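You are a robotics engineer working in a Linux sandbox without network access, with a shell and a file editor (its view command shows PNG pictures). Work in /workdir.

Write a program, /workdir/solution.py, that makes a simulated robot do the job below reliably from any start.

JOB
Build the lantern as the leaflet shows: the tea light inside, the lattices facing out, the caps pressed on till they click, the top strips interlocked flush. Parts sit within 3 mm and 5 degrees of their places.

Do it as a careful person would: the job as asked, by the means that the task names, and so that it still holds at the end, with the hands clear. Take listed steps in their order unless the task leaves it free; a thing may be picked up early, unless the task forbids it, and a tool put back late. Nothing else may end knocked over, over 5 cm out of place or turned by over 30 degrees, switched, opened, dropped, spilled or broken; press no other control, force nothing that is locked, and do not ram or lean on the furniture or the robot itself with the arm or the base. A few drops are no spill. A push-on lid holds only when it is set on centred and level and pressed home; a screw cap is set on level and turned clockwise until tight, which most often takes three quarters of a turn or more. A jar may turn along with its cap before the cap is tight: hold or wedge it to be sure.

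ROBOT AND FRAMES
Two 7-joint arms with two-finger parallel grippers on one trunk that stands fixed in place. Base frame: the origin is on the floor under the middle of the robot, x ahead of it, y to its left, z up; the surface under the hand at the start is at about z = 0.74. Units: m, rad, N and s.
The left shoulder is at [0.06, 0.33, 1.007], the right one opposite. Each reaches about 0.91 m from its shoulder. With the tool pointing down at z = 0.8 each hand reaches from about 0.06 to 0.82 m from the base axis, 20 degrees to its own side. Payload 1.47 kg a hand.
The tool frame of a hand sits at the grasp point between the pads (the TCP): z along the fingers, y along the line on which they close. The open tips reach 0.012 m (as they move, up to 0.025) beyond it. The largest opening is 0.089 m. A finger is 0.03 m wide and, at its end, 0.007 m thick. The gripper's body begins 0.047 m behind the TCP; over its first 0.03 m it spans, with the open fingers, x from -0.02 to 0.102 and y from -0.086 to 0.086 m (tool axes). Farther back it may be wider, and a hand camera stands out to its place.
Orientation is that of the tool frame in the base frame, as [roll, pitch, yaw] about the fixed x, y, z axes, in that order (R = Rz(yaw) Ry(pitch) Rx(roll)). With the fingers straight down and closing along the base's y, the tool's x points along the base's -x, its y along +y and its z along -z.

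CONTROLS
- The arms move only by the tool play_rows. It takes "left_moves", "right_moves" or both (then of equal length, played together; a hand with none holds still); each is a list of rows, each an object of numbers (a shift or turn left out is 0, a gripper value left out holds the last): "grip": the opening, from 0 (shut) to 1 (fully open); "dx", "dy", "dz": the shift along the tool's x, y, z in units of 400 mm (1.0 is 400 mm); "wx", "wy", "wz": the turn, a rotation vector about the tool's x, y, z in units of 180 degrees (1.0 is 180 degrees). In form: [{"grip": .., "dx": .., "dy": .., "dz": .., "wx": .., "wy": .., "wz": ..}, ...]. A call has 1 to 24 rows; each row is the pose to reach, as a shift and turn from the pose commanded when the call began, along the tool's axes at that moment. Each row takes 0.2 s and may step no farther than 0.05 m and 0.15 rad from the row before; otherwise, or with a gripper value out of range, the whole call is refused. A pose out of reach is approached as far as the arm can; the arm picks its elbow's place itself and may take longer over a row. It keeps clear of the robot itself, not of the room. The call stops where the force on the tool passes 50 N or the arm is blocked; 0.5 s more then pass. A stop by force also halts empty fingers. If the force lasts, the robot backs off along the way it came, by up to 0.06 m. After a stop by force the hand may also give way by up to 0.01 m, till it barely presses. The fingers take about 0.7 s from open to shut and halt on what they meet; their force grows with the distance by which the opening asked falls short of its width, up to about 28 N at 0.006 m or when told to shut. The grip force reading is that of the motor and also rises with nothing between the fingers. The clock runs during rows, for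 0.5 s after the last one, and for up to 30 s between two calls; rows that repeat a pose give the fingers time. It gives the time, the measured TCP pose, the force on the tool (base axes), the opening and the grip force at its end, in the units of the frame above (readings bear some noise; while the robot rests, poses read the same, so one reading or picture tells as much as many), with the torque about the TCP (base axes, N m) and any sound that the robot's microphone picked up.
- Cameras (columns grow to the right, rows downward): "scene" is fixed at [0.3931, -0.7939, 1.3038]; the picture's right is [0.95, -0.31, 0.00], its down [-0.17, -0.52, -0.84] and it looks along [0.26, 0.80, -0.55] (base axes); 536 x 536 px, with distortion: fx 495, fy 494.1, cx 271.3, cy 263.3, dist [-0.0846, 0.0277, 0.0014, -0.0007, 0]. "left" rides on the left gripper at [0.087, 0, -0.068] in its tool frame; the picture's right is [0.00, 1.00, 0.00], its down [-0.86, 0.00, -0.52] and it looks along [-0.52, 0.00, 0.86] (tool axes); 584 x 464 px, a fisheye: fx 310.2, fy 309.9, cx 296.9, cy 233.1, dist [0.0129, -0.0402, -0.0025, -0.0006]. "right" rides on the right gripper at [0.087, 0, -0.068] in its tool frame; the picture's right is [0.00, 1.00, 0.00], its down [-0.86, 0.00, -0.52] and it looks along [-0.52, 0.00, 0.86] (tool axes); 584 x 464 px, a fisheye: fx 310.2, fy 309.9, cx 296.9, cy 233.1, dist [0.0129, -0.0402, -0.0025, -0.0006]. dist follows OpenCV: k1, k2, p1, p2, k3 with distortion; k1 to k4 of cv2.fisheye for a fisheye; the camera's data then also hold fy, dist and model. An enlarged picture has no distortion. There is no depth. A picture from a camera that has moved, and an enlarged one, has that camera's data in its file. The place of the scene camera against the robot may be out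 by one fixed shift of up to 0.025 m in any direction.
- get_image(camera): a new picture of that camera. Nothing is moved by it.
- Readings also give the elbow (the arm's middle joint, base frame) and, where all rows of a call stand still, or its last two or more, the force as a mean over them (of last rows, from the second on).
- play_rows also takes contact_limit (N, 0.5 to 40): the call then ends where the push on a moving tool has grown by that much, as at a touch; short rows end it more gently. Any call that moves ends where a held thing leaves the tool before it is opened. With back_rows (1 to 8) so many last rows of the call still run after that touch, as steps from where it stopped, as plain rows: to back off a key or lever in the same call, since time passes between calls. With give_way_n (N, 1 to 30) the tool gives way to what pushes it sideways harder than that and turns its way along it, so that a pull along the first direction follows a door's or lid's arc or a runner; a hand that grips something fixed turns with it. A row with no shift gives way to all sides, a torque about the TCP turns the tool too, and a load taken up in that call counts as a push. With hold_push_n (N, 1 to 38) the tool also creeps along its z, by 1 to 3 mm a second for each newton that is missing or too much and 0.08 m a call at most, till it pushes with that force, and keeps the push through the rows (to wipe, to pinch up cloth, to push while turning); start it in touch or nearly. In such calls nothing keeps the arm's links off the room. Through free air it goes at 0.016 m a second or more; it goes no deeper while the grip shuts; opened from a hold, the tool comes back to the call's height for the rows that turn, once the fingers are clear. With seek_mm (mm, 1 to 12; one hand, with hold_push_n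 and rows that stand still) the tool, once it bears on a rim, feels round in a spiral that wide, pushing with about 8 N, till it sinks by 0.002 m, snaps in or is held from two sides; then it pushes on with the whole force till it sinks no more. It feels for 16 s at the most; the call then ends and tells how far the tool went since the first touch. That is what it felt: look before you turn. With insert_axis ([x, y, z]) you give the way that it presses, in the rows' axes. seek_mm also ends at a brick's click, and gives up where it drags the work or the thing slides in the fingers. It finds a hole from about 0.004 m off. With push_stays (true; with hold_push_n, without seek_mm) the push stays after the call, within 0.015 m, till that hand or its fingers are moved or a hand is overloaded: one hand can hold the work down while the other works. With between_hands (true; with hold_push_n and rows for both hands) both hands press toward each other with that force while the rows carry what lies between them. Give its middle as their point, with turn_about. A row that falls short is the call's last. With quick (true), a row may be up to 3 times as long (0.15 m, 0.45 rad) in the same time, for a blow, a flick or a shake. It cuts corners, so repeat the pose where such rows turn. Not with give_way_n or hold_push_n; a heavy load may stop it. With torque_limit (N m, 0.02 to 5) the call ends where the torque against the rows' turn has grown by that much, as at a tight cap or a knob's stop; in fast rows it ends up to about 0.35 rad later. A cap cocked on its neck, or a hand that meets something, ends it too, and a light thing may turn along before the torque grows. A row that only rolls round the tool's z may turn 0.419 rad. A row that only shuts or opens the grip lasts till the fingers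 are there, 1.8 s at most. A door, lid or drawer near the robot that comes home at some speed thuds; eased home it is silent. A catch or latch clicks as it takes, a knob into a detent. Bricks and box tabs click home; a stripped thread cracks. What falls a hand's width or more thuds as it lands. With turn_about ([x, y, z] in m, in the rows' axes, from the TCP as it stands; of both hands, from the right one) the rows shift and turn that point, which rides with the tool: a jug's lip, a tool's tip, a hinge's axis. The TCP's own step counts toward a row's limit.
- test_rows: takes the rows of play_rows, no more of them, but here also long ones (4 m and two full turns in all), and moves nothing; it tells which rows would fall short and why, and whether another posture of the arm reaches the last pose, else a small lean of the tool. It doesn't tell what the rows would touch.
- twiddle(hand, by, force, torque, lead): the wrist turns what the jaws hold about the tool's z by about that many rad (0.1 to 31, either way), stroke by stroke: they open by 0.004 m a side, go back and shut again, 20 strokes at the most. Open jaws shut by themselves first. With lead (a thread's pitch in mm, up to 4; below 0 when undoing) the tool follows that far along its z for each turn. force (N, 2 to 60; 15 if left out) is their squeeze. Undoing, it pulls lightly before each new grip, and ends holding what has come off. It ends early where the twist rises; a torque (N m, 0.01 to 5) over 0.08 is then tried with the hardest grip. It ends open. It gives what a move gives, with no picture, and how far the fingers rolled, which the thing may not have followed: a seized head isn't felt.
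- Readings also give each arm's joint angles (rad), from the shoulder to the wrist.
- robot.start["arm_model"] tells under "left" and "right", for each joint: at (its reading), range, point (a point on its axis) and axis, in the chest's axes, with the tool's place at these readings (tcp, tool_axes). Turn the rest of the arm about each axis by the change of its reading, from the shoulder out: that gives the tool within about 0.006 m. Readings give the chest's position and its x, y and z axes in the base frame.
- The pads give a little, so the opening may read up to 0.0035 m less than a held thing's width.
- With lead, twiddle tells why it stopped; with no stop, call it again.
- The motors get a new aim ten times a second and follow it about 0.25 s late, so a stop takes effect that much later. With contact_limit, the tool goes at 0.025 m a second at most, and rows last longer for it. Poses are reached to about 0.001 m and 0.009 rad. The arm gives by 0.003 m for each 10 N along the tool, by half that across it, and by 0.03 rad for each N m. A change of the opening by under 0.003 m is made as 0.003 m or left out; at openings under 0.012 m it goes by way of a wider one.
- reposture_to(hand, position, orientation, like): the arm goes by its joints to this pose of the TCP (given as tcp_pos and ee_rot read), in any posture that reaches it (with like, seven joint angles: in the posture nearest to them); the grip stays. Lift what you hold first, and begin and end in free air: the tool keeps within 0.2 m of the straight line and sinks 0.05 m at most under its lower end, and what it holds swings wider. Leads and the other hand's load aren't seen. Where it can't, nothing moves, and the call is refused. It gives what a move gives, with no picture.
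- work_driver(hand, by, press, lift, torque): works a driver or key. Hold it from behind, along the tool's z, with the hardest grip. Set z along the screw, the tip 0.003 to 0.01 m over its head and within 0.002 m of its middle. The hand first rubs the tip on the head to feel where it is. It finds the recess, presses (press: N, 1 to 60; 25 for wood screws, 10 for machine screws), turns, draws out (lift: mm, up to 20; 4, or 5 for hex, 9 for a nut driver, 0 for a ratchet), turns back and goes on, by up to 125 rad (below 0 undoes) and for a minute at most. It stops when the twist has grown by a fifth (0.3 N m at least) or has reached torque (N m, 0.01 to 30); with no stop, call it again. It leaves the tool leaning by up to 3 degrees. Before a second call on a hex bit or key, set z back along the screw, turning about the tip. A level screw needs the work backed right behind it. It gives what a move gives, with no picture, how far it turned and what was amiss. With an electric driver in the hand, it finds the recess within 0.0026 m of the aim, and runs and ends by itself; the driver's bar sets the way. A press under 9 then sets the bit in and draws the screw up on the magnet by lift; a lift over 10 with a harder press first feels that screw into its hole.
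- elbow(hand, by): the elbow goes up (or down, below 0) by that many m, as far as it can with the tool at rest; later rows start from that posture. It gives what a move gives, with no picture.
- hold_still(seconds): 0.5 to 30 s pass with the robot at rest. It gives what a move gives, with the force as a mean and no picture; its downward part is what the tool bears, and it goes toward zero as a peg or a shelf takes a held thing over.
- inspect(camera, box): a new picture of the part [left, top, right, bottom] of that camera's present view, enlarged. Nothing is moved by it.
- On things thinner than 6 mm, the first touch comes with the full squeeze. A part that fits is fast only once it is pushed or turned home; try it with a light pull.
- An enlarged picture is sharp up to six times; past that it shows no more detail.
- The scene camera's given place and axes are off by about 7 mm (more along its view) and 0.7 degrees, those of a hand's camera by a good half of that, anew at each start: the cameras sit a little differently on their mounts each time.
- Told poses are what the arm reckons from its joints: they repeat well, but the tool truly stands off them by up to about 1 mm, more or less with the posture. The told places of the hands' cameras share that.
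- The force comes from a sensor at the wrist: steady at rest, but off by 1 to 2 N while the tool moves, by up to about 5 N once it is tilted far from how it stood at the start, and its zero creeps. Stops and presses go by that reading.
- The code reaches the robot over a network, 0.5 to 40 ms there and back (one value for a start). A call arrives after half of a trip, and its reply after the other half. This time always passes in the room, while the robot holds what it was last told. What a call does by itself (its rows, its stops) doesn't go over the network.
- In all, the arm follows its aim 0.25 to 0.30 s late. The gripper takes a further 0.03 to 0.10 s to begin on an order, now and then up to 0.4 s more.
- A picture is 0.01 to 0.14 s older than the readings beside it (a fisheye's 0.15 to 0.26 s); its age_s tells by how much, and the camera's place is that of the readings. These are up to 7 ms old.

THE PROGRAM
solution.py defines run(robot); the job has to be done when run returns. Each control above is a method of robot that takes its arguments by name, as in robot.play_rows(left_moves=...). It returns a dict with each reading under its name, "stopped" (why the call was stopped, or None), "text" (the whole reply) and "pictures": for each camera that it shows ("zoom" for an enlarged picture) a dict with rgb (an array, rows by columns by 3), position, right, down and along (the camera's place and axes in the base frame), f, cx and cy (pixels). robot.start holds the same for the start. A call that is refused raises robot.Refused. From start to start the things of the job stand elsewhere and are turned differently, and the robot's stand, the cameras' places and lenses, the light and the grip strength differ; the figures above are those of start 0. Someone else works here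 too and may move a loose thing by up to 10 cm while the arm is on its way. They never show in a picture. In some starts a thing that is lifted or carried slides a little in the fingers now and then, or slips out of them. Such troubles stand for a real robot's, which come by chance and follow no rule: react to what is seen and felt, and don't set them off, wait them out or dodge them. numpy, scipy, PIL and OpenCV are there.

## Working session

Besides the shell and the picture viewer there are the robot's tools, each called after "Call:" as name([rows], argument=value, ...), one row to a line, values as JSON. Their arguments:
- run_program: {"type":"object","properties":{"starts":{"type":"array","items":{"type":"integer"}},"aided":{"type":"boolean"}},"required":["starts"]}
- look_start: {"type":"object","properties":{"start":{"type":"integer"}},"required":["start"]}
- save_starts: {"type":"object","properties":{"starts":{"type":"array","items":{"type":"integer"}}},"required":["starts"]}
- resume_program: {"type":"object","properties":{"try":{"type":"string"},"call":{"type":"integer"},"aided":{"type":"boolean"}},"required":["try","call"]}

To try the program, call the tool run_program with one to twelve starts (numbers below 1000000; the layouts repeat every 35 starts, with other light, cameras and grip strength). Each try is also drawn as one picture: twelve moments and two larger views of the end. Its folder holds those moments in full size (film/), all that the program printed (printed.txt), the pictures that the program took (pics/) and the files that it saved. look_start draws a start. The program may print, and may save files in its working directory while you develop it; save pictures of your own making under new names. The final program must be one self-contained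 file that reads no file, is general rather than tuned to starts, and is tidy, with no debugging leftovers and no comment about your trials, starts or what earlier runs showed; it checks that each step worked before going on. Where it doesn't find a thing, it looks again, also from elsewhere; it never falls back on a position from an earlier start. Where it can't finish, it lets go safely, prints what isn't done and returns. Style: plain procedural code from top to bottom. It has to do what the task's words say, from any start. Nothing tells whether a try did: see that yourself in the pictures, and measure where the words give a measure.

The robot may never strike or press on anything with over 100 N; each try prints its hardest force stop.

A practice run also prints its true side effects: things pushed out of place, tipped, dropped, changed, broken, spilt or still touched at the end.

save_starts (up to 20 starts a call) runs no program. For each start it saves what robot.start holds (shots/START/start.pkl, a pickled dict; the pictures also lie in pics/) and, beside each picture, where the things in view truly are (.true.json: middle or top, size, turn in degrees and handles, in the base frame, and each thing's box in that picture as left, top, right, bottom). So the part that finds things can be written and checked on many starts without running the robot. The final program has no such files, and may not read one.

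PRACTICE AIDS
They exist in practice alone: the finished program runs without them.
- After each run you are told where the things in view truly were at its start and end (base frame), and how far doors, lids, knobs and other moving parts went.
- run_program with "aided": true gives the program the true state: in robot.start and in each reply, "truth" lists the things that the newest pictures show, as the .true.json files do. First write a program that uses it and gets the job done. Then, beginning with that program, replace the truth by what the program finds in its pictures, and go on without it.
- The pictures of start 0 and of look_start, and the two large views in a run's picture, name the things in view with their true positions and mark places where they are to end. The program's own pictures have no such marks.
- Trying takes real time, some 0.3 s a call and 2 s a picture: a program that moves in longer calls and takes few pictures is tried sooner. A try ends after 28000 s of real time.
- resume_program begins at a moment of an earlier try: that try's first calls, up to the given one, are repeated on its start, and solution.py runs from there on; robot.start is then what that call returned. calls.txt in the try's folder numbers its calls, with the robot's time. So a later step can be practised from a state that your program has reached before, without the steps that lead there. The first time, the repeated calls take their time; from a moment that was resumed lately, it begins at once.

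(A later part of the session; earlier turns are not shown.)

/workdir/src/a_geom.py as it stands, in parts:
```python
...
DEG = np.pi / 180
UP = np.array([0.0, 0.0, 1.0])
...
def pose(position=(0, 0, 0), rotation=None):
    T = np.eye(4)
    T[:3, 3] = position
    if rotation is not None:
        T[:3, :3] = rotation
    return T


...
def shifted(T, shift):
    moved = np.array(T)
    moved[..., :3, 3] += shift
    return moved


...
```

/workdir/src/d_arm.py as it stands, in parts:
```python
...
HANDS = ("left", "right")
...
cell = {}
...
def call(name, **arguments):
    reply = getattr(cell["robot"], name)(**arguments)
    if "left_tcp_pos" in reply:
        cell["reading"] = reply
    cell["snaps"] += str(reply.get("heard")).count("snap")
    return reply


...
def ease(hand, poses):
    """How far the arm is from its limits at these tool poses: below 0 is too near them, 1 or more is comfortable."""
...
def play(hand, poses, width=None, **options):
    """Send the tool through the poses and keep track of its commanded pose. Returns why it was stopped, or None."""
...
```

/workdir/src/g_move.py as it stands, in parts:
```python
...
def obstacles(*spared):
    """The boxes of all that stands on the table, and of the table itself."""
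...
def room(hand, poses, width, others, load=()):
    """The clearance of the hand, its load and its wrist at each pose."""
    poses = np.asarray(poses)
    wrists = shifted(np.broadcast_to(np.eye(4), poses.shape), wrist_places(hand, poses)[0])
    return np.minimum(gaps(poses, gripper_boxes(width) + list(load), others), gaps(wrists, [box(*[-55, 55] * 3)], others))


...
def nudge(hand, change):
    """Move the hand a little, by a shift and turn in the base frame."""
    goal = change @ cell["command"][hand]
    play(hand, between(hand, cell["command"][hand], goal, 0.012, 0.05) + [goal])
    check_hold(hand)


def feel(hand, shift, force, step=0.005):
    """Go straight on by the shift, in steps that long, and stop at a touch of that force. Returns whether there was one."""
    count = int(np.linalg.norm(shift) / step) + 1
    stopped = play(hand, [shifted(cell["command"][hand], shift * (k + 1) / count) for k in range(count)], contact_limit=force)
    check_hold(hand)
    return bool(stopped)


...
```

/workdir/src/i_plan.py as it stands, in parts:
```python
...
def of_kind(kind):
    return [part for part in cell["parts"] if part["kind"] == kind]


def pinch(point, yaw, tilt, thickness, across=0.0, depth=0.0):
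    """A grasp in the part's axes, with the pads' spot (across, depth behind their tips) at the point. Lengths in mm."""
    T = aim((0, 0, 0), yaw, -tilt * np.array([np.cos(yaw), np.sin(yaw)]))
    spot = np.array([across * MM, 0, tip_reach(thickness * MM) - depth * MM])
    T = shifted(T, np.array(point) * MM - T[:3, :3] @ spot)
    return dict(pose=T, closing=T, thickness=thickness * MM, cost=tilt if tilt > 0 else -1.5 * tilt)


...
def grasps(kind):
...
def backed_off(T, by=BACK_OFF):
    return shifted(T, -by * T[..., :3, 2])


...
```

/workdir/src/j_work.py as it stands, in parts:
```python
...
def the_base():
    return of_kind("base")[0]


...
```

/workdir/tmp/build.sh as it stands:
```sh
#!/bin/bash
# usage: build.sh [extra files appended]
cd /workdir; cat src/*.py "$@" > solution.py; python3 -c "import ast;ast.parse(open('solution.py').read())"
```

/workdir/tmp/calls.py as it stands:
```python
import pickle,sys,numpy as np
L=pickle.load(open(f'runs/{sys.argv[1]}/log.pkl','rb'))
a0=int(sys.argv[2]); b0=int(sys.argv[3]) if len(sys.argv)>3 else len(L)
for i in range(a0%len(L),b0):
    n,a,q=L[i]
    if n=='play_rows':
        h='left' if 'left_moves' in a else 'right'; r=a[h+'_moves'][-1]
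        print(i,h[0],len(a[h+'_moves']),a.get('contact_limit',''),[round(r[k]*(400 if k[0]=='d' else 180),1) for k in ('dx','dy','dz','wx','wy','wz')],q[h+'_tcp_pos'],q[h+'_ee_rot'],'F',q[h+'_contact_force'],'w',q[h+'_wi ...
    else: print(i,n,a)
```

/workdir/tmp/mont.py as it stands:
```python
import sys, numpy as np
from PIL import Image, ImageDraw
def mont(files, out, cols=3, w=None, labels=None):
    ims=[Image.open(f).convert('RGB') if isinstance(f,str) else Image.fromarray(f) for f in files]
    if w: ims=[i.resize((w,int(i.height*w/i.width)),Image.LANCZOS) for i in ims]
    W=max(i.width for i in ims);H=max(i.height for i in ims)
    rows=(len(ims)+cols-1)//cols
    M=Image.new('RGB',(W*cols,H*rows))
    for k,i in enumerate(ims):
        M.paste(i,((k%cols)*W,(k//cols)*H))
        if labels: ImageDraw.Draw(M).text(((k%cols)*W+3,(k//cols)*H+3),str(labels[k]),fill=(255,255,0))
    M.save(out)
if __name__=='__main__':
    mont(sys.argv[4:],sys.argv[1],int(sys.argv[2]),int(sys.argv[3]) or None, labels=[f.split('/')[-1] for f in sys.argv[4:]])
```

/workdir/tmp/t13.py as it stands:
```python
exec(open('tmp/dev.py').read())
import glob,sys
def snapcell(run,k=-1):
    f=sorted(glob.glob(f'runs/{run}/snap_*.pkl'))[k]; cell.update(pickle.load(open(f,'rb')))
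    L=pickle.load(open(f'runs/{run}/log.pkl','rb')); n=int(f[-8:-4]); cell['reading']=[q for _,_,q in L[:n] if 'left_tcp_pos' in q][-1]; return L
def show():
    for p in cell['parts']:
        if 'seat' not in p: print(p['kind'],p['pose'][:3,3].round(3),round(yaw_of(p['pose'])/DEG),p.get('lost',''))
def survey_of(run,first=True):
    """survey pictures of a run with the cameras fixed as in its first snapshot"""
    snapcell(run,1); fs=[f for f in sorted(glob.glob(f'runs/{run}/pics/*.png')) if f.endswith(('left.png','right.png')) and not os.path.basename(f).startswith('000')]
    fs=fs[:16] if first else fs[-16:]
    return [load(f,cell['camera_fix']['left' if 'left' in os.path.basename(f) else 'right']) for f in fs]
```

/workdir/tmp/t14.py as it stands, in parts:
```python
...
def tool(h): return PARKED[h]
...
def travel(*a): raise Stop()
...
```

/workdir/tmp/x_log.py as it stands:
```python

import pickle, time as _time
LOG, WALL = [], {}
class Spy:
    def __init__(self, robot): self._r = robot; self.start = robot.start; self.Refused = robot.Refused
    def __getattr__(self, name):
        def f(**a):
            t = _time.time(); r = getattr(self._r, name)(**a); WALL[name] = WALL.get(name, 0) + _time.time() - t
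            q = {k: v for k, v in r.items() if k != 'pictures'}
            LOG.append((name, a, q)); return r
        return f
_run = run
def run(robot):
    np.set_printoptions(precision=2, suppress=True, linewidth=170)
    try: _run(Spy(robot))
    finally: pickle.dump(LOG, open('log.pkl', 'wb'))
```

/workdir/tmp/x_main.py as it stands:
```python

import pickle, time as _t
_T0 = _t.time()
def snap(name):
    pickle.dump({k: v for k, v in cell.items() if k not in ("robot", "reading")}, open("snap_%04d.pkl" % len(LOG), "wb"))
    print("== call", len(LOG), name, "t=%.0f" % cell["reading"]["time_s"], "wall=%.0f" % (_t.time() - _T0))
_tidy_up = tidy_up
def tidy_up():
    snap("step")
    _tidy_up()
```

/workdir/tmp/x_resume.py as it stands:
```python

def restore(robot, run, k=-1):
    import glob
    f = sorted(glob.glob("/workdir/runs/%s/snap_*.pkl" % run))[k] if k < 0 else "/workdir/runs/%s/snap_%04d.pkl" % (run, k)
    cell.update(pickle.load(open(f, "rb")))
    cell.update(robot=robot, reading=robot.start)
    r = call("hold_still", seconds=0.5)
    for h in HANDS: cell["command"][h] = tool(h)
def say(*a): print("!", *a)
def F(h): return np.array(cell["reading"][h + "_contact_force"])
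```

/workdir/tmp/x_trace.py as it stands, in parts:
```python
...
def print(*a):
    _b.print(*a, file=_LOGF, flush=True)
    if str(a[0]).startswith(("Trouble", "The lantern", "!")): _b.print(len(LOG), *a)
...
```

Call:
resume_program(try="019_start79", call=283, aided=true)

```text
start 79: the program ran to its end; ended at 572 s after 18 calls; force stops 0; side effects: none; picture: runs/021_start79/film.png
truly, at the start (base frame, m): lantern base middle [0.666, 0.038, 0.751], turned -91.0 degrees; battery tea light middle [0.46, 0.117, 0.76], turned 64.0 degrees; grooved post middle [0.52, -0.12, 0.826], turned -180.0 degrees; lattice panel middle [0.53, 0.23, 0.806], turned -90.0 degrees; notched strip middle [0.502, -0.016, 0.748], turned -46.0 degrees; grooved post middle [0.585, -0.12, 0.826], turned 90.0 degrees; lattice panel middle [0.59, 0.23, 0.806], turned -90.0 degrees; notched strip middle [0.798, -0.362, 0.748], turned -126.0 degrees; grooved post middle [0.65, -0.12, 0.826], turned 90.0 degrees; lattice panel middle [0.65, 0.23, 0.806], turned -90.0 degrees; notched strip middle [0.568, -0.267, 0.748], turned -60.0 degrees; grooved post middle [0.715, -0.12, 0.826], turned -180.0 degrees; lattice panel middle [0.71, 0.23, 0.806], turned -90.0 degrees; notched strip middle [0.649, -0.223, 0.748], turned -87.0 degrees; lantern top frame middle [0.658, 0.415, 0.747], turned 125.0 degrees; cherry cap middle [0.532, -0.421, 0.749], turned 72.0 degrees
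truly, at the end (base frame, m): lantern base middle [0.494, 0.013, 0.751], turned -73.0 degrees; battery tea light middle [0.494, 0.013, 0.776], turned 51.0 degrees; grooved post middle [0.459, -0.056, 0.83], turned 17.0 degrees; lattice panel middle [0.53, 0.23, 0.806], turned -90.0 degrees; notched strip middle [0.46, -0.17, 0.748], turned -45.0 degrees; grooved post middle [0.53, 0.082, 0.83], turned -161.0 degrees; lattice panel middle [0.59, 0.23, 0.806], turned -90.0 degrees; notched strip middle [0.798, -0.362, 0.748], turned -126.0 degrees; grooved post middle [0.564, -0.023, 0.83], turned 107.0 degrees; lattice panel middle [0.572, 0.413, 0.757], turned 104.0 degrees; notched strip middle [0.568, -0.267, 0.748], turned -60.0 degrees; grooved post middle [0.425, 0.049, 0.83], turned -73.0 degrees; lattice panel middle [0.478, 0.065, 0.824], turned -163.0 degrees; notched strip middle [0.649, -0.223, 0.748], turned -87.0 degrees; lantern top frame middle [0.658, 0.415, 0.747], turned 125.0 degrees; cherry cap middle [0.532, -0.421, 0.749], turned 72.0 degrees
n about the tool's z of: [3.84, -3.142]
chest position: [-0.0001, -0.0002, 1.007]
chest axes: [[1.0, 0.0, 0.0001], [0.0, 1.0, 0.0], [-0.0001, 0.0, 1.0]] [-0.6  5.   8.8]
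18 ! [{'name': 'lantern base', 'centre': [0.494, 0.013, 0.751], 'size': [0.148, 0.148, 0.022], 'yaw': -73.0, 'tilt': 0, 'foot_top_z': [0.74, 0.762]}, {'name': 'battery tea light', 'centre': [0.494, 0.013, 0.776], 'size': [0.038, 0.038, 0.04], 'yaw': 51.0, 'tilt': 0, 'foot_top_z': [0.756, 0.796]}, {'name': 'grooved post', 'centre': [0.459, -0.056, 0.83], 'size': [0.022, 0.022, 0.163], 'yaw': 17.0, 'tilt': 0, 'foot_top_z': [0.748, 0.911]}, {'name': 'lattice panel', 'centre': [0.53, 0.23, 0.806], 'size': [0.097, 0.006, 0.124], 'yaw': -90.0, 'tilt': 0, 'foot_top_z': [0.744, 0.868]}, {'name': 'notched strip', 'centre': [0.46, -0.17, 0.748], 'size': [0.112, 0.008, 0.016], 'yaw': -45.0, 'tilt': 0, 'foot_top_z': [0.74, 0.756]}, {'name': 'grooved post', 'centre': [0.53, 0.082, 0.83], 'size': [0.022, 0.022, 0.163], 'yaw': -161.0, 'tilt': 0, 'foot_top_z': [0.748, 0.911]}, {'name': 'lattice panel', 'centre': [0.59, 0.23, 0.806], 'size': [0.097, 0.006, 0.124], 'yaw': -90.0, 'tilt': 0, 'foot_top_z': [0.744, 0.868]}, {'name': 'notched strip', 'centre': [0.798, -0.362, 0.748], 'size': [0.112, 0.008, 0.016], 'yaw': -126.0, 'tilt': 0, 'foot_top_z': [0.74, 0.756]}, {'name': 'grooved post', 'centre': [0.564, -0.023, 0.83], 'size': [0.022, 0.022, 0.163], 'yaw': 107.0, 'tilt': 0, 'foot_top_z': [0.748, 0.911]}, {'name': 'lattice panel', 'centre': [0.572, 0.413, 0.757], 'size': [0.097, 0.006, 0.124], 'yaw': 104.0, 'tilt': 80, 'foot_top_z': [0.74, 0.774]}, {'name': 'notched strip', 'centre': [0.568, -0.267, 0.748], 'size': [0.112, 0.008, 0.016], 'yaw': -60.0, 'tilt': 180, 'foot_top_z': [0.74, 0.756]}, {'name': 'grooved post', 'centre': [0.425, 0.049, 0.83], 'size': [0.022, 0.022, 0.163], 'yaw': -73.0, 'tilt': 0, 'foot_top_z': [0.748, 0.911]}, {'name': 'lattice panel', 'centre': [0.478, 0.065, 0.824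], 'size': [0.097, 0.006, 0.124], 'yaw': -163.0, 'tilt': 0, 'foot_top_z': [0.762, 0.886]}, {'name': 'notched strip', 'centre': [0.649, -0.223, 0.748], 'size': [0.112, 0.008, 0.016], 'yaw': -87.0, 'tilt': 180, 'foot_top_z': [0.74, 0.756]}, {'name': 'lantern top frame', 'centre': [0.658, 0.415, 0.747], 'size': [0.14, 0.14, 0.014], 'yaw': 125.0, 'tilt': 0, 'foot_top_z': [0.74, 0.754]}, {'name': 'cherry cap', 'centre': [0.532, -0.421, 0.749], 'size': [0.02, 0.02, 0.019], 'yaw': 72.0, 'tilt': 0, 'foot_top_z': [0.74, 0.759]}]
```

```bash
cd /workdir && grep '^!' runs/021_start79/trace.txt | head -14 | cut -c1-150
```

```text
! 0.740790438215208 [('panel', array([0.53, 0.23, 0.74])), ('panel', array([0.59, 0.23, 0.74])), ('panel', array([0.64, 0.22, 0.95])), ('panel', array
! touch -0.0007637711383353674 [-0.1 -0.1 -0.1]
! [-6.7 -0.7 16.9] [0.72 0.1  5.9 ]
! [-6.9 -7.9 18.1] [ 0.92 -3.6   5.9 ]
! [-4.3 -9.  16.1] [ 2.42 -4.4   5.8 ]
! [-2.3 -9.  14.9] [ 3.22 -4.    5.7 ]
! [-1.2 -8.6 13.8] [ 3.82 -3.7   6.  ]
! [-0.8 -8.6 14. ] [ 3.92 -3.8   5.8 ]
! [-7.3 -6.7 17.3] [ 1.02 -2.5   5.7 ]
! [-10.5  -4.8  19.4] [-0.68 -1.6   5.7 ]
! [-10.7  -2.2  18.6] [-0.38 -1.    5.9 ]
! [-10.9  -2.   18.9] [-0.48 -0.6   6.  ]
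! [-11.2  -1.7  18.8] [-0.88 -0.2   5.9 ]
! [0.0231, -0.3141, 1.302]
```

```bash
cd /workdir && cat >> tmp/x_resume.py <<'E'
def true(name, near_xy, camera="scene"):
    r = call("get_image", camera=camera)
    c = [t for t in r["truth"] if name in t["name"]]
    t = min(c, key=lambda t: np.linalg.norm(np.array(t["centre"][:2]) - near_xy)); say(t["centre"], t["yaw"], t["tilt"], t["foot_top_z"]); return t
E
cat > tmp/e1.py <<'E'
def run(robot):
    restore(robot, "019_start79")
    h = "left"; z = cell["table"]
    d = np.array([np.cos(14*DEG), np.sin(14*DEG), 0]); c = np.array([0.572, 0.413, z])
    T = pinch((0,0,0), np.pi + 14*DEG, 0, 50)["pose"]
    travel(h, shifted(T, c - 0.03*d + UP*0.04), 0.05)
    call("hold_still", seconds=0.5); f0 = F(h)
    feel(h, -UP*0.04, 3, 0.002); say("touch", tool(h)[2,3] - T[2,3] - z, F(h) - f0)
    for k in range(4):
        S = cell["command"][h]
        play(h, [shifted(S, -d*0.002*k) for k in [0,0,0]+list(range(1,9))], hold_push_n=5); cell["command"][h] = tool(h)
        say(F(h)-f0, tool(h)[:3,3]*1000, cell["reading"]["stopped"]); true("panel", c[:2], "left")
    nudge(h, pose(UP*0.05))
    true("panel", c[:2], "left")
E
bash tmp/build.sh tmp/x_main.py tmp/x_resume.py tmp/e1.py tmp/x_trace.py tmp/x_log.py
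```

```text
(no output)
```

Call:
resume_program(try="019_start79", call=283, aided=true)

```text
start 79: the program ran to its end; ended at 566 s after 14 calls; force stops 0; side effects: none; picture: runs/022_start79/film.png
truly, at the start (base frame, m): lantern base middle [0.666, 0.038, 0.751], turned -91.0 degrees; battery tea light middle [0.46, 0.117, 0.76], turned 64.0 degrees; grooved post middle [0.52, -0.12, 0.826], turned -180.0 degrees; lattice panel middle [0.53, 0.23, 0.806], turned -90.0 degrees; notched strip middle [0.502, -0.016, 0.748], turned -46.0 degrees; grooved post middle [0.585, -0.12, 0.826], turned 90.0 degrees; lattice panel middle [0.59, 0.23, 0.806], turned -90.0 degrees; notched strip middle [0.798, -0.362, 0.748], turned -126.0 degrees; grooved post middle [0.65, -0.12, 0.826], turned 90.0 degrees; lattice panel middle [0.65, 0.23, 0.806], turned -90.0 degrees; notched strip middle [0.568, -0.267, 0.748], turned -60.0 degrees; grooved post middle [0.715, -0.12, 0.826], turned -180.0 degrees; lattice panel middle [0.71, 0.23, 0.806], turned -90.0 degrees; notched strip middle [0.649, -0.223, 0.748], turned -87.0 degrees; lantern top frame middle [0.658, 0.415, 0.747], turned 125.0 degrees; cherry cap middle [0.532, -0.421, 0.749], turned 72.0 degrees
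truly, at the end (base frame, m): lantern base middle [0.494, 0.013, 0.751], turned -73.0 degrees; battery tea light middle [0.494, 0.013, 0.776], turned 51.0 degrees; grooved post middle [0.459, -0.056, 0.83], turned 17.0 degrees; lattice panel middle [0.53, 0.23, 0.806], turned -90.0 degrees; notched strip middle [0.46, -0.17, 0.748], turned -45.0 degrees; grooved post middle [0.53, 0.082, 0.83], turned -161.0 degrees; lattice panel middle [0.59, 0.23, 0.806], turned -90.0 degrees; notched strip middle [0.798, -0.362, 0.748], turned -126.0 degrees; grooved post middle [0.564, -0.023, 0.83], turned 107.0 degrees; lattice panel middle [0.51, 0.398, 0.75], turned 102.0 degrees; notched strip middle [0.568, -0.267, 0.748], turned -60.0 degrees; grooved post middle [0.425, 0.049, 0.83], turned -73.0 degrees; lattice panel middle [0.478, 0.065, 0.824], turned -163.0 degrees; notched strip middle [0.649, -0.223, 0.748], turned -87.0 degrees; lantern top frame middle [0.658, 0.415, 0.747], turned 125.0 degrees; cherry cap middle [0.532, -0.421, 0.749], turned 72.0 degrees
4 ! touch 0.01713883126113913 [ 0.3 -0.5  0.5]
5 ! [0.9 0.  2.8] [530.2 403.  778.2] None
6 ! [0.557, 0.409, 0.755] 102.0 79 [0.74, 0.77]
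7 ! [1.8 0.  4.1] [515.5 399.5 776.5] None
8 ! [0.542, 0.406, 0.753] 102.0 81 [0.74, 0.766]
9 ! [1.9 0.1 4.6] [499.8 395.2 775.3] None
10 ! [0.527, 0.402, 0.751] 102.0 82 [0.74, 0.763]
11 ! [0.6 0.8 3.7] [483.3 391.5 774.2] None
12 ! [0.51, 0.398, 0.75] 102.0 83 [0.74, 0.76]
14 ! [0.51, 0.398, 0.75] 102.0 83 [0.74, 0.76]
```

```bash
cd /workdir && cat > tmp/t15.py <<'E'
exec(open('tmp/t13.py').read())
snapcell('020_start93',-1); show(); print(the_base()['pose'][:3,3])
p=max([p for p in of_kind('cap') if 'seat' not in p],key=lambda p:p['pose'][0,3])
G=grasps(p['kind']); picks=p['pose']@np.array([g['closing'] for g in G]); others=obstacles(p)
for hand in HANDS:
    e=np.min([ease(hand,T) for T in (picks,backed_off(picks),shifted(picks,UP*.01))],axis=0)
    for k in np.argsort(-e)[:4]:
        print(hand,k,round(e[k],2),round(G[k]['cost'],2),picks[k][:3,2],round(room(hand,[picks[k]],0.034,others)[0]*1000,1),round(room(hand,[picks[k]],0.034,others[:1])[0]*1000,1))
E
python3 tmp/t15.py; grep -m1 "upper strip is not in" -B5 runs/020_start76/trace.txt | cut -c1-130; python3 tmp/calls.py 020_start76 424 430 | cut -c1-200;  grep -m1 "Trouble" -B7 -A5 runs/020_start88/trace.txt | cut -c1-130; python3 tmp/mont.py /tmp/m.jpg 3 440 runs/020_start88/ov_003.jpg runs/020_start76/ov_086.jpg runs/020_start76/ov_087.jpg
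```

```text
base [0.62 0.26 0.74] 8 
upper strip [ 0.66 -0.04  0.74] -61 
lower strip [ 0.48 -0.07  0.74] -90 
upper strip [ 0.74 -0.07  0.74] 80 
lower strip [ 0.6  -0.22  0.74] 9 
cap [ 0.88 -0.05  0.74] 0 
cap [0.52 0.03 0.74] 0 
cap [ 0.56 -0.01  0.74] -30 
cap [ 0.52 -0.07  0.74] -30 
[0.62 0.25 0.74]
left 50 -0.32 0.87 [ 0.66 -0.38 -0.64] 3.3 3.3
left 59 -0.51 0.87 [ 0.77 -0.   -0.64] 3.3 3.3
left 49 -0.62 0.7 [ 0.56 -0.32 -0.77] 3.4 3.4
left 41 -0.76 0.87 [ 0.38 -0.66 -0.64] 3.3 3.3
right 67 -0.08 0.7 [ 0.56  0.32 -0.77] 3.4 3.4
right 58 -0.17 0.7 [ 0.64 -0.   -0.77] 3.4 3.4
right 59 -0.19 0.87 [ 0.77 -0.   -0.64] 3.3 3.3
right 77 -0.37 0.87 [ 0.38  0.66 -0.64] 3.3 3.3
== call 424 step t=757 wall=974
upper strip right 0.89 0
    #86 upper_strip m=0.92 [ 0.21 -1.76 -0.57  0.18  0.03 -0.11]
  side upper strip -58
  width 0.0 [-0.9, -0.9, 5.4] 21.0 [ 0.03 -4.21 -3.69  9.89  4.96  2.89]
Trouble: the upper strip is not in the fingers
424 l 18  [-543.9, 68.2, -165.6, 0.7, -0.4, -110.0] [0.3302, 0.5992, 1.1195] [3.142, 0.003, 0.7] F [0.4, 0.3, 0.5] w 0.022  
425 r 21  [30.5, -701.1, 312.5, 27.0, 8.9, 35.6] [0.8055, -0.0821, 0.8084] [-2.655, 0.004, -1.334] F [-0.9, 0.2, 0.7] w 0.0223  
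426 inspect {'camera': 'right', 'box': [190, 109, 416, 334]}
427 r 2  [0.3, 1.7, 10.2, 0.1, 0.3, 0.0] [0.8087, -0.0822, 0.7987] [-2.651, -0.005, -1.334] F [-1.0, 0.0, 0.8] w 0.022  
428 r 7 5 [-0.1, 0.0, 30.0, 0.0, 0.0, 0.0] [0.8224, -0.0786, 0.7729] [-2.65, -0.005, -1.334] F [-1.2, -0.2, -0.1] w 0.0223  
429 r 1  [0.0, 0.0, 0.0, 0.0, 0.0, 0.0] [0.824, -0.0791, 0.7776] [-2.643, -0.003, -1.342] F [-0.9, -0.9, 5.4] w 0.0  
  width 0.0081 [0.0, 0.1, 0.0] 28.3 [ 0.78 -1.19  0.15 -2.59 -2.    0.95]
  unwind right [-1.189, -0.332, 0.323, 1.918, 0.103, 1.538, -0.185]
  now [-0.035, -0.393, -0.585, 1.913, -0.211, 1.559, 0.122] 139.7
    #2 lantern m=1.00 [ 0.1  -1.3  -1.24 -0.01  0.03 -0.08]
  recess left -1.1 [ 0.  0. -1.]
  dragged False [0.7, 1.1, 0.4]
    #3 lantern m=0.56 [-4.1  -4.91  2.08  0.14  0.08 -6.08]
Trouble: the lantern is not where it was
== call 61 step t=162 wall=247
again base [0.51 0.16 0.74] [0.51 0.15 0.74]
site [0.51 0.15] [0.51 0.15]
== call 95 step t=235 wall=311
light left -0.0 0
```

View /tmp/m.jpg

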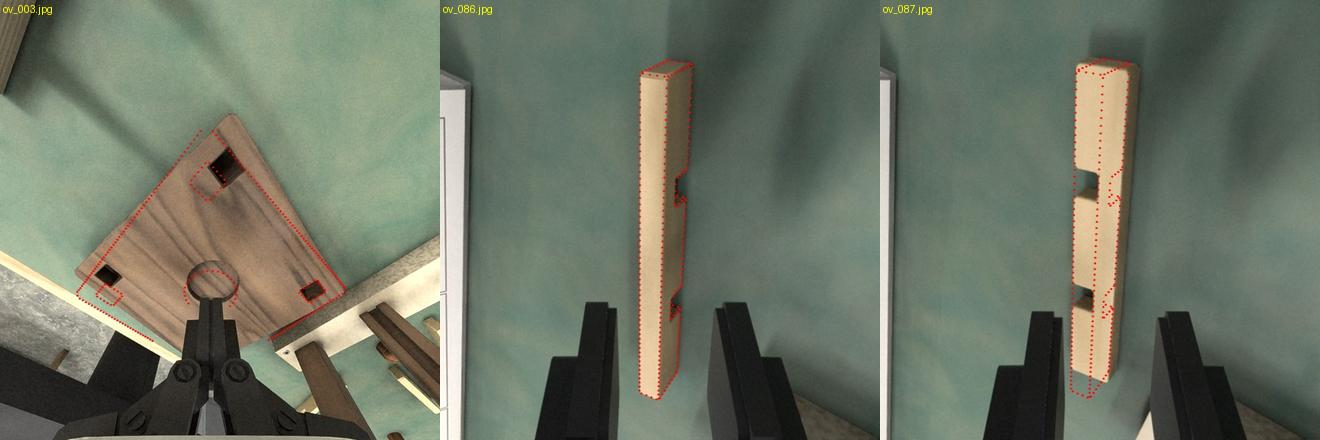

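```bash
cd /workdir && wc -l src/*.py && cat tmp/build.sh && cat src/a_geom.py src/b_shapes.py
```

```text
   73 src/a_geom.py
  140 src/b_shapes.py
  167 src/c_fit.py
   94 src/d_arm.py
   71 src/e_map.py
  105 src/f_find.py
  164 src/g_move.py
  247 src/h_look.py
  122 src/i_plan.py
  397 src/j_work.py
   39 src/z_run.py
 1619 total
#!/bin/bash
# usage: build.sh [extra files appended]
cd /workdir; cat src/*.py "$@" > solution.py; python3 -c "import ast;ast.parse(open('solution.py').read())"
import itertools

import cv2
import numpy as np
from scipy import ndimage
from scipy.optimize import least_squares
from scipy.spatial.transform import Rotation

MM = 0.001
DEG = np.pi / 180
UP = np.array([0.0, 0.0, 1.0])


# ---------------------------------------------------------------- poses (4 x 4 matrices)

def pose(position=(0, 0, 0), rotation=None):
    T = np.eye(4)
    T[:3, 3] = position
    if rotation is not None:
        T[:3, :3] = rotation
    return T


def turn(vector):
    return Rotation.from_rotvec(vector).as_matrix()


def level(x, y, z, yaw=0.0):
    return pose((x, y, z), turn(UP * yaw))


def inverse(T):
    return pose(-T[:3, :3].T @ T[:3, 3], T[:3, :3].T)


def apply(T, points):
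    return np.asarray(points) @ T[:3, :3].T + T[:3, 3]


def shifted(T, shift):
    moved = np.array(T)
    moved[..., :3, 3] += shift
    return moved


def from_vector(v):
    return pose(v[:3], turn(v[3:]))


def to_vector(T):
    return np.r_[T[:3, 3], Rotation.from_matrix(T[:3, :3]).as_rotvec()]


def near(A, B, shift, angle):
    """Whether two poses differ by less than that shift and turn."""
    change = to_vector(inverse(A) @ B)
    return np.linalg.norm(change[:3]) < shift and np.linalg.norm(change[3:]) < angle


def yaw_of(T):
    return np.arctan2(T[1, 0] - T[0, 1], T[0, 0] + T[1, 1])


def wrap(angle, period=2 * np.pi):
    return (angle + period / 2) % period - period / 2


def unit(v):
    return v / (np.linalg.norm(v, axis=-1, keepdims=True) + 1e-12)


def dot(a, b):
    return (a * b).sum(-1)


# ---------------------------------------------------------------- the kit's parts
# A shape has sample points on its edges (to match with pictures) and boxes (its solid).
# Its origin is the middle of the face that it rests on, with z up. Drawings are in mm.

def outline(half_x, half_y, corner=0.0, at=(0, 0)):
    """A rectangle, anticlockwise, with its corners cut."""
    x, y, c = half_x, half_y, corner
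    points = [(x, y), (-x, y), (-x, -y), (x, -y)]
    if c:
        points = [(x, y - c), (x - c, y), (c - x, y), (-x, y - c), (-x, c - y), (c - x, -y), (x - c, -y), (x, c - y)]
    return np.array(points, float) + at


def circle(radius, at=(0, 0)):
    a = np.arange(32) * np.pi / 16
    return radius * np.c_[np.cos(a), np.sin(a)] + at


def loft(rings, rounding=0.0, hole=False, rims=(True, True), sides=True):
    """Convex edges (start, end, two face normals, rounding) of a solid or hole through (outline, z) rings."""
    P = np.array([np.c_[ring, np.full(len(ring), z)] for ring, z in rings])
    if hole:
        P = P[:, ::-1]
    Q = np.roll(P, -1, axis=1)
    walls = unit(np.cross(Q[:-1] - P[:-1] + Q[1:] - P[1:], P[1:] - P[:-1]))
    lid = np.broadcast_to(UP, P[:1].shape)
    faces = np.concatenate([-lid, walls, lid])
    edges = []
    for k in range(len(P)):
        if (k > 0 or rims[0]) and (k < len(P) - 1 or rims[1]):
            edges += zip(P[k], Q[k], faces[k + 1], faces[k])
        if sides and k < len(P) - 1:
            edges += zip(P[k], P[k + 1], np.roll(walls[k], 1, axis=0), walls[k])
    return [(a, b, m, n, rounding) for a, b, m, n in edges if np.cross(m, n) @ (b - a) > 1e-6]


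def prism(ring, low, high, rounding=0.0, **how):
    return loft([(ring, low), (ring, high)], rounding, **how)


def lathe(profile, **how):
    return loft([(circle(radius), z) for radius, z in profile], **how)


def box(x0, x1, y0, y1, z0, z1):
    """A box as its pose and half sizes."""
    low, high = np.array([x0, y0, z0]) * MM, np.array([x1, y1, z1]) * MM
    return pose((low + high) / 2), np.abs(high - low) / 2


def round_boxes(radius, low, high):
    """Boxes that fill an upright cylinder from inside."""
    T, half = box(-0.92 * radius, 0.92 * radius, -0.38 * radius, 0.38 * radius, low, high)
    return [(level(0, 0, 0, k * np.pi / 4) @ T, half) for k in range(4)]


def placed(T, boxes, grow=0.0):
    return [(T @ B, half + grow) for B, half in boxes]


def shape(edges, boxes, spacing, axes=np.eye(3)):
    rows = []
    for a, b, m, n, rounding in edges:
        length = np.linalg.norm(b - a)
        count = max(1, int(length / spacing))
        for f in (np.arange(count) + 0.5) / count:
            rows.append((axes @ (a + f * (b - a)) * MM, axes @ (b - a) / length, axes @ m, axes @ n,
                         rounding * MM, length / count / spacing))
    names = ("points", "tangents", "normals_a", "normals_b", "rounding", "weights")
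    return dict(zip(names, map(np.array, zip(*rows))), boxes=boxes)


CORNERS = [(55, 55), (-55, 55), (-55, -55), (55, -55)]


def base_shape():
    edges = prism(outline(74, 74, 3), 0, 22, 1.0)
    edges += prism(circle(20), 16, 22, hole=True, rims=(False, True), sides=False)
    for at in CORNERS:
        edges += prism(outline(7.4, 7.4, at=at), 6, 22, 0.7, hole=True, rims=(False, True))
    return shape(edges, [box(-74, 74, -74, 74, 0, 22)], 2.5)


def light_shape():
    edges = lathe([(19, 0), (19, 17.5), (17.5, 19)])
    edges += lathe([(3, 19), (4.5, 26), (3.5, 33), (0.5, 40)], rims=(False, False))
    return shape(edges, round_boxes(19, 0, 19) + round_boxes(4, 19, 38), 2.0)


def post_shape():
    """It rests on its shoulder; the grooves face +x and +y."""
    g, d = 3.7, 6
    section = np.array([(11, -11), (11, -g), (d, -g), (d, g), (11, g), (11, 11), (g, 11), (g, d), (-g, d),
                        (-g, 11), (-11, 11), (-11, -11)], float)
    edges = prism(section, 0, 125, 0.6) + prism(outline(7, 7), -13, 0, 0.8, rims=(True, False))
    edges += lathe([(5, 125), (5, 148), (3, 150)], rims=(False, True))
    boxes = [box(-11, d, -11, d, 0, 125), box(d, 11, -11, -g, 0, 125), box(-11, -g, d, 11, 0, 125),
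             box(g, 11, g, 11, 0, 125), box(-7, 7, -7, 7, -13, 0)]
    return shape(edges, boxes + round_boxes(5, 125, 150), 2.5)


def panel_shape():
    """Its lattice faces -y."""
    return shape(prism(outline(48.5, 3, 0.9), 0, 124, 0.8), [box(-48.5, 48.5, -3, 3, 0, 124)], 2.5)


def frame_shape():
    side = [(42, -42)]
    for y in (-21, 21):
        side += [(42, y - 4.4), (56.5, y - 4.4), (56.5, y + 4.4), (42, y + 4.4)]
    inner = np.concatenate([np.array(side, float) @ turn(UP * k * np.pi / 2)[:2, :2].T for k in range(4)])
    edges = prism(outline(70, 70, 3), 0, 14, 0.8) + prism(inner, 6, 14, 0.8, hole=True, rims=(False, True))
    edges += prism(outline(42, 42), 0, 6, 0.8, hole=True, rims=(True, False))
    for at in CORNERS:
        edges += prism(circle(5.7, at), 0, 14, hole=True, rims=(False, True), sides=False)
    boxes = []
    for k in range(4):
        boxes += placed(level(0, 0, 0, k * np.pi / 2), [box(42, 70, -70, 70, 0, 14)])
    return shape(edges, boxes, 2.5)


def cap_shape():
    edges = lathe([(10, 0), (10, 11.5), (9.6, 13.6), (8.6, 15.5), (7, 17), (5, 18.2), (2.6, 18.9), (0.3, 19.2)], rims=(True, False))
    return shape(edges, round_boxes(10, 0, 14) + round_boxes(6, 14, 18), 1.5)


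def strip_shape(notches_up):
    side = [(56, -8), (56, 8)]
    for x in (21, -21):
        side += [(x + 4.3, 8), (x + 4.3, 0), (x - 4.3, 0), (x - 4.3, 8)]
    side = np.array(side + [(-56, 8), (-56, -8)], float) * (1 if notches_up else -1) + (0, 8)
    kept = (0, 8) if notches_up else (8, 16)
    boxes = [box(-56, 56, -4, 4, *kept)] + [box(a, b, -4, 4, 0, 16) for a, b in ((-56, -25.3), (-16.7, 16.7), (25.3, 56))]
    return shape(prism(side, -4, 4, 1.0), boxes, 2.0, turn((np.pi / 2, 0, 0)))


SHAPES = {"base": base_shape(), "light": light_shape(), "post": post_shape(), "panel": panel_shape(),
          "frame": frame_shape(), "cap": cap_shape(), "lower strip": strip_shape(True), "upper strip": strip_shape(False)}
```

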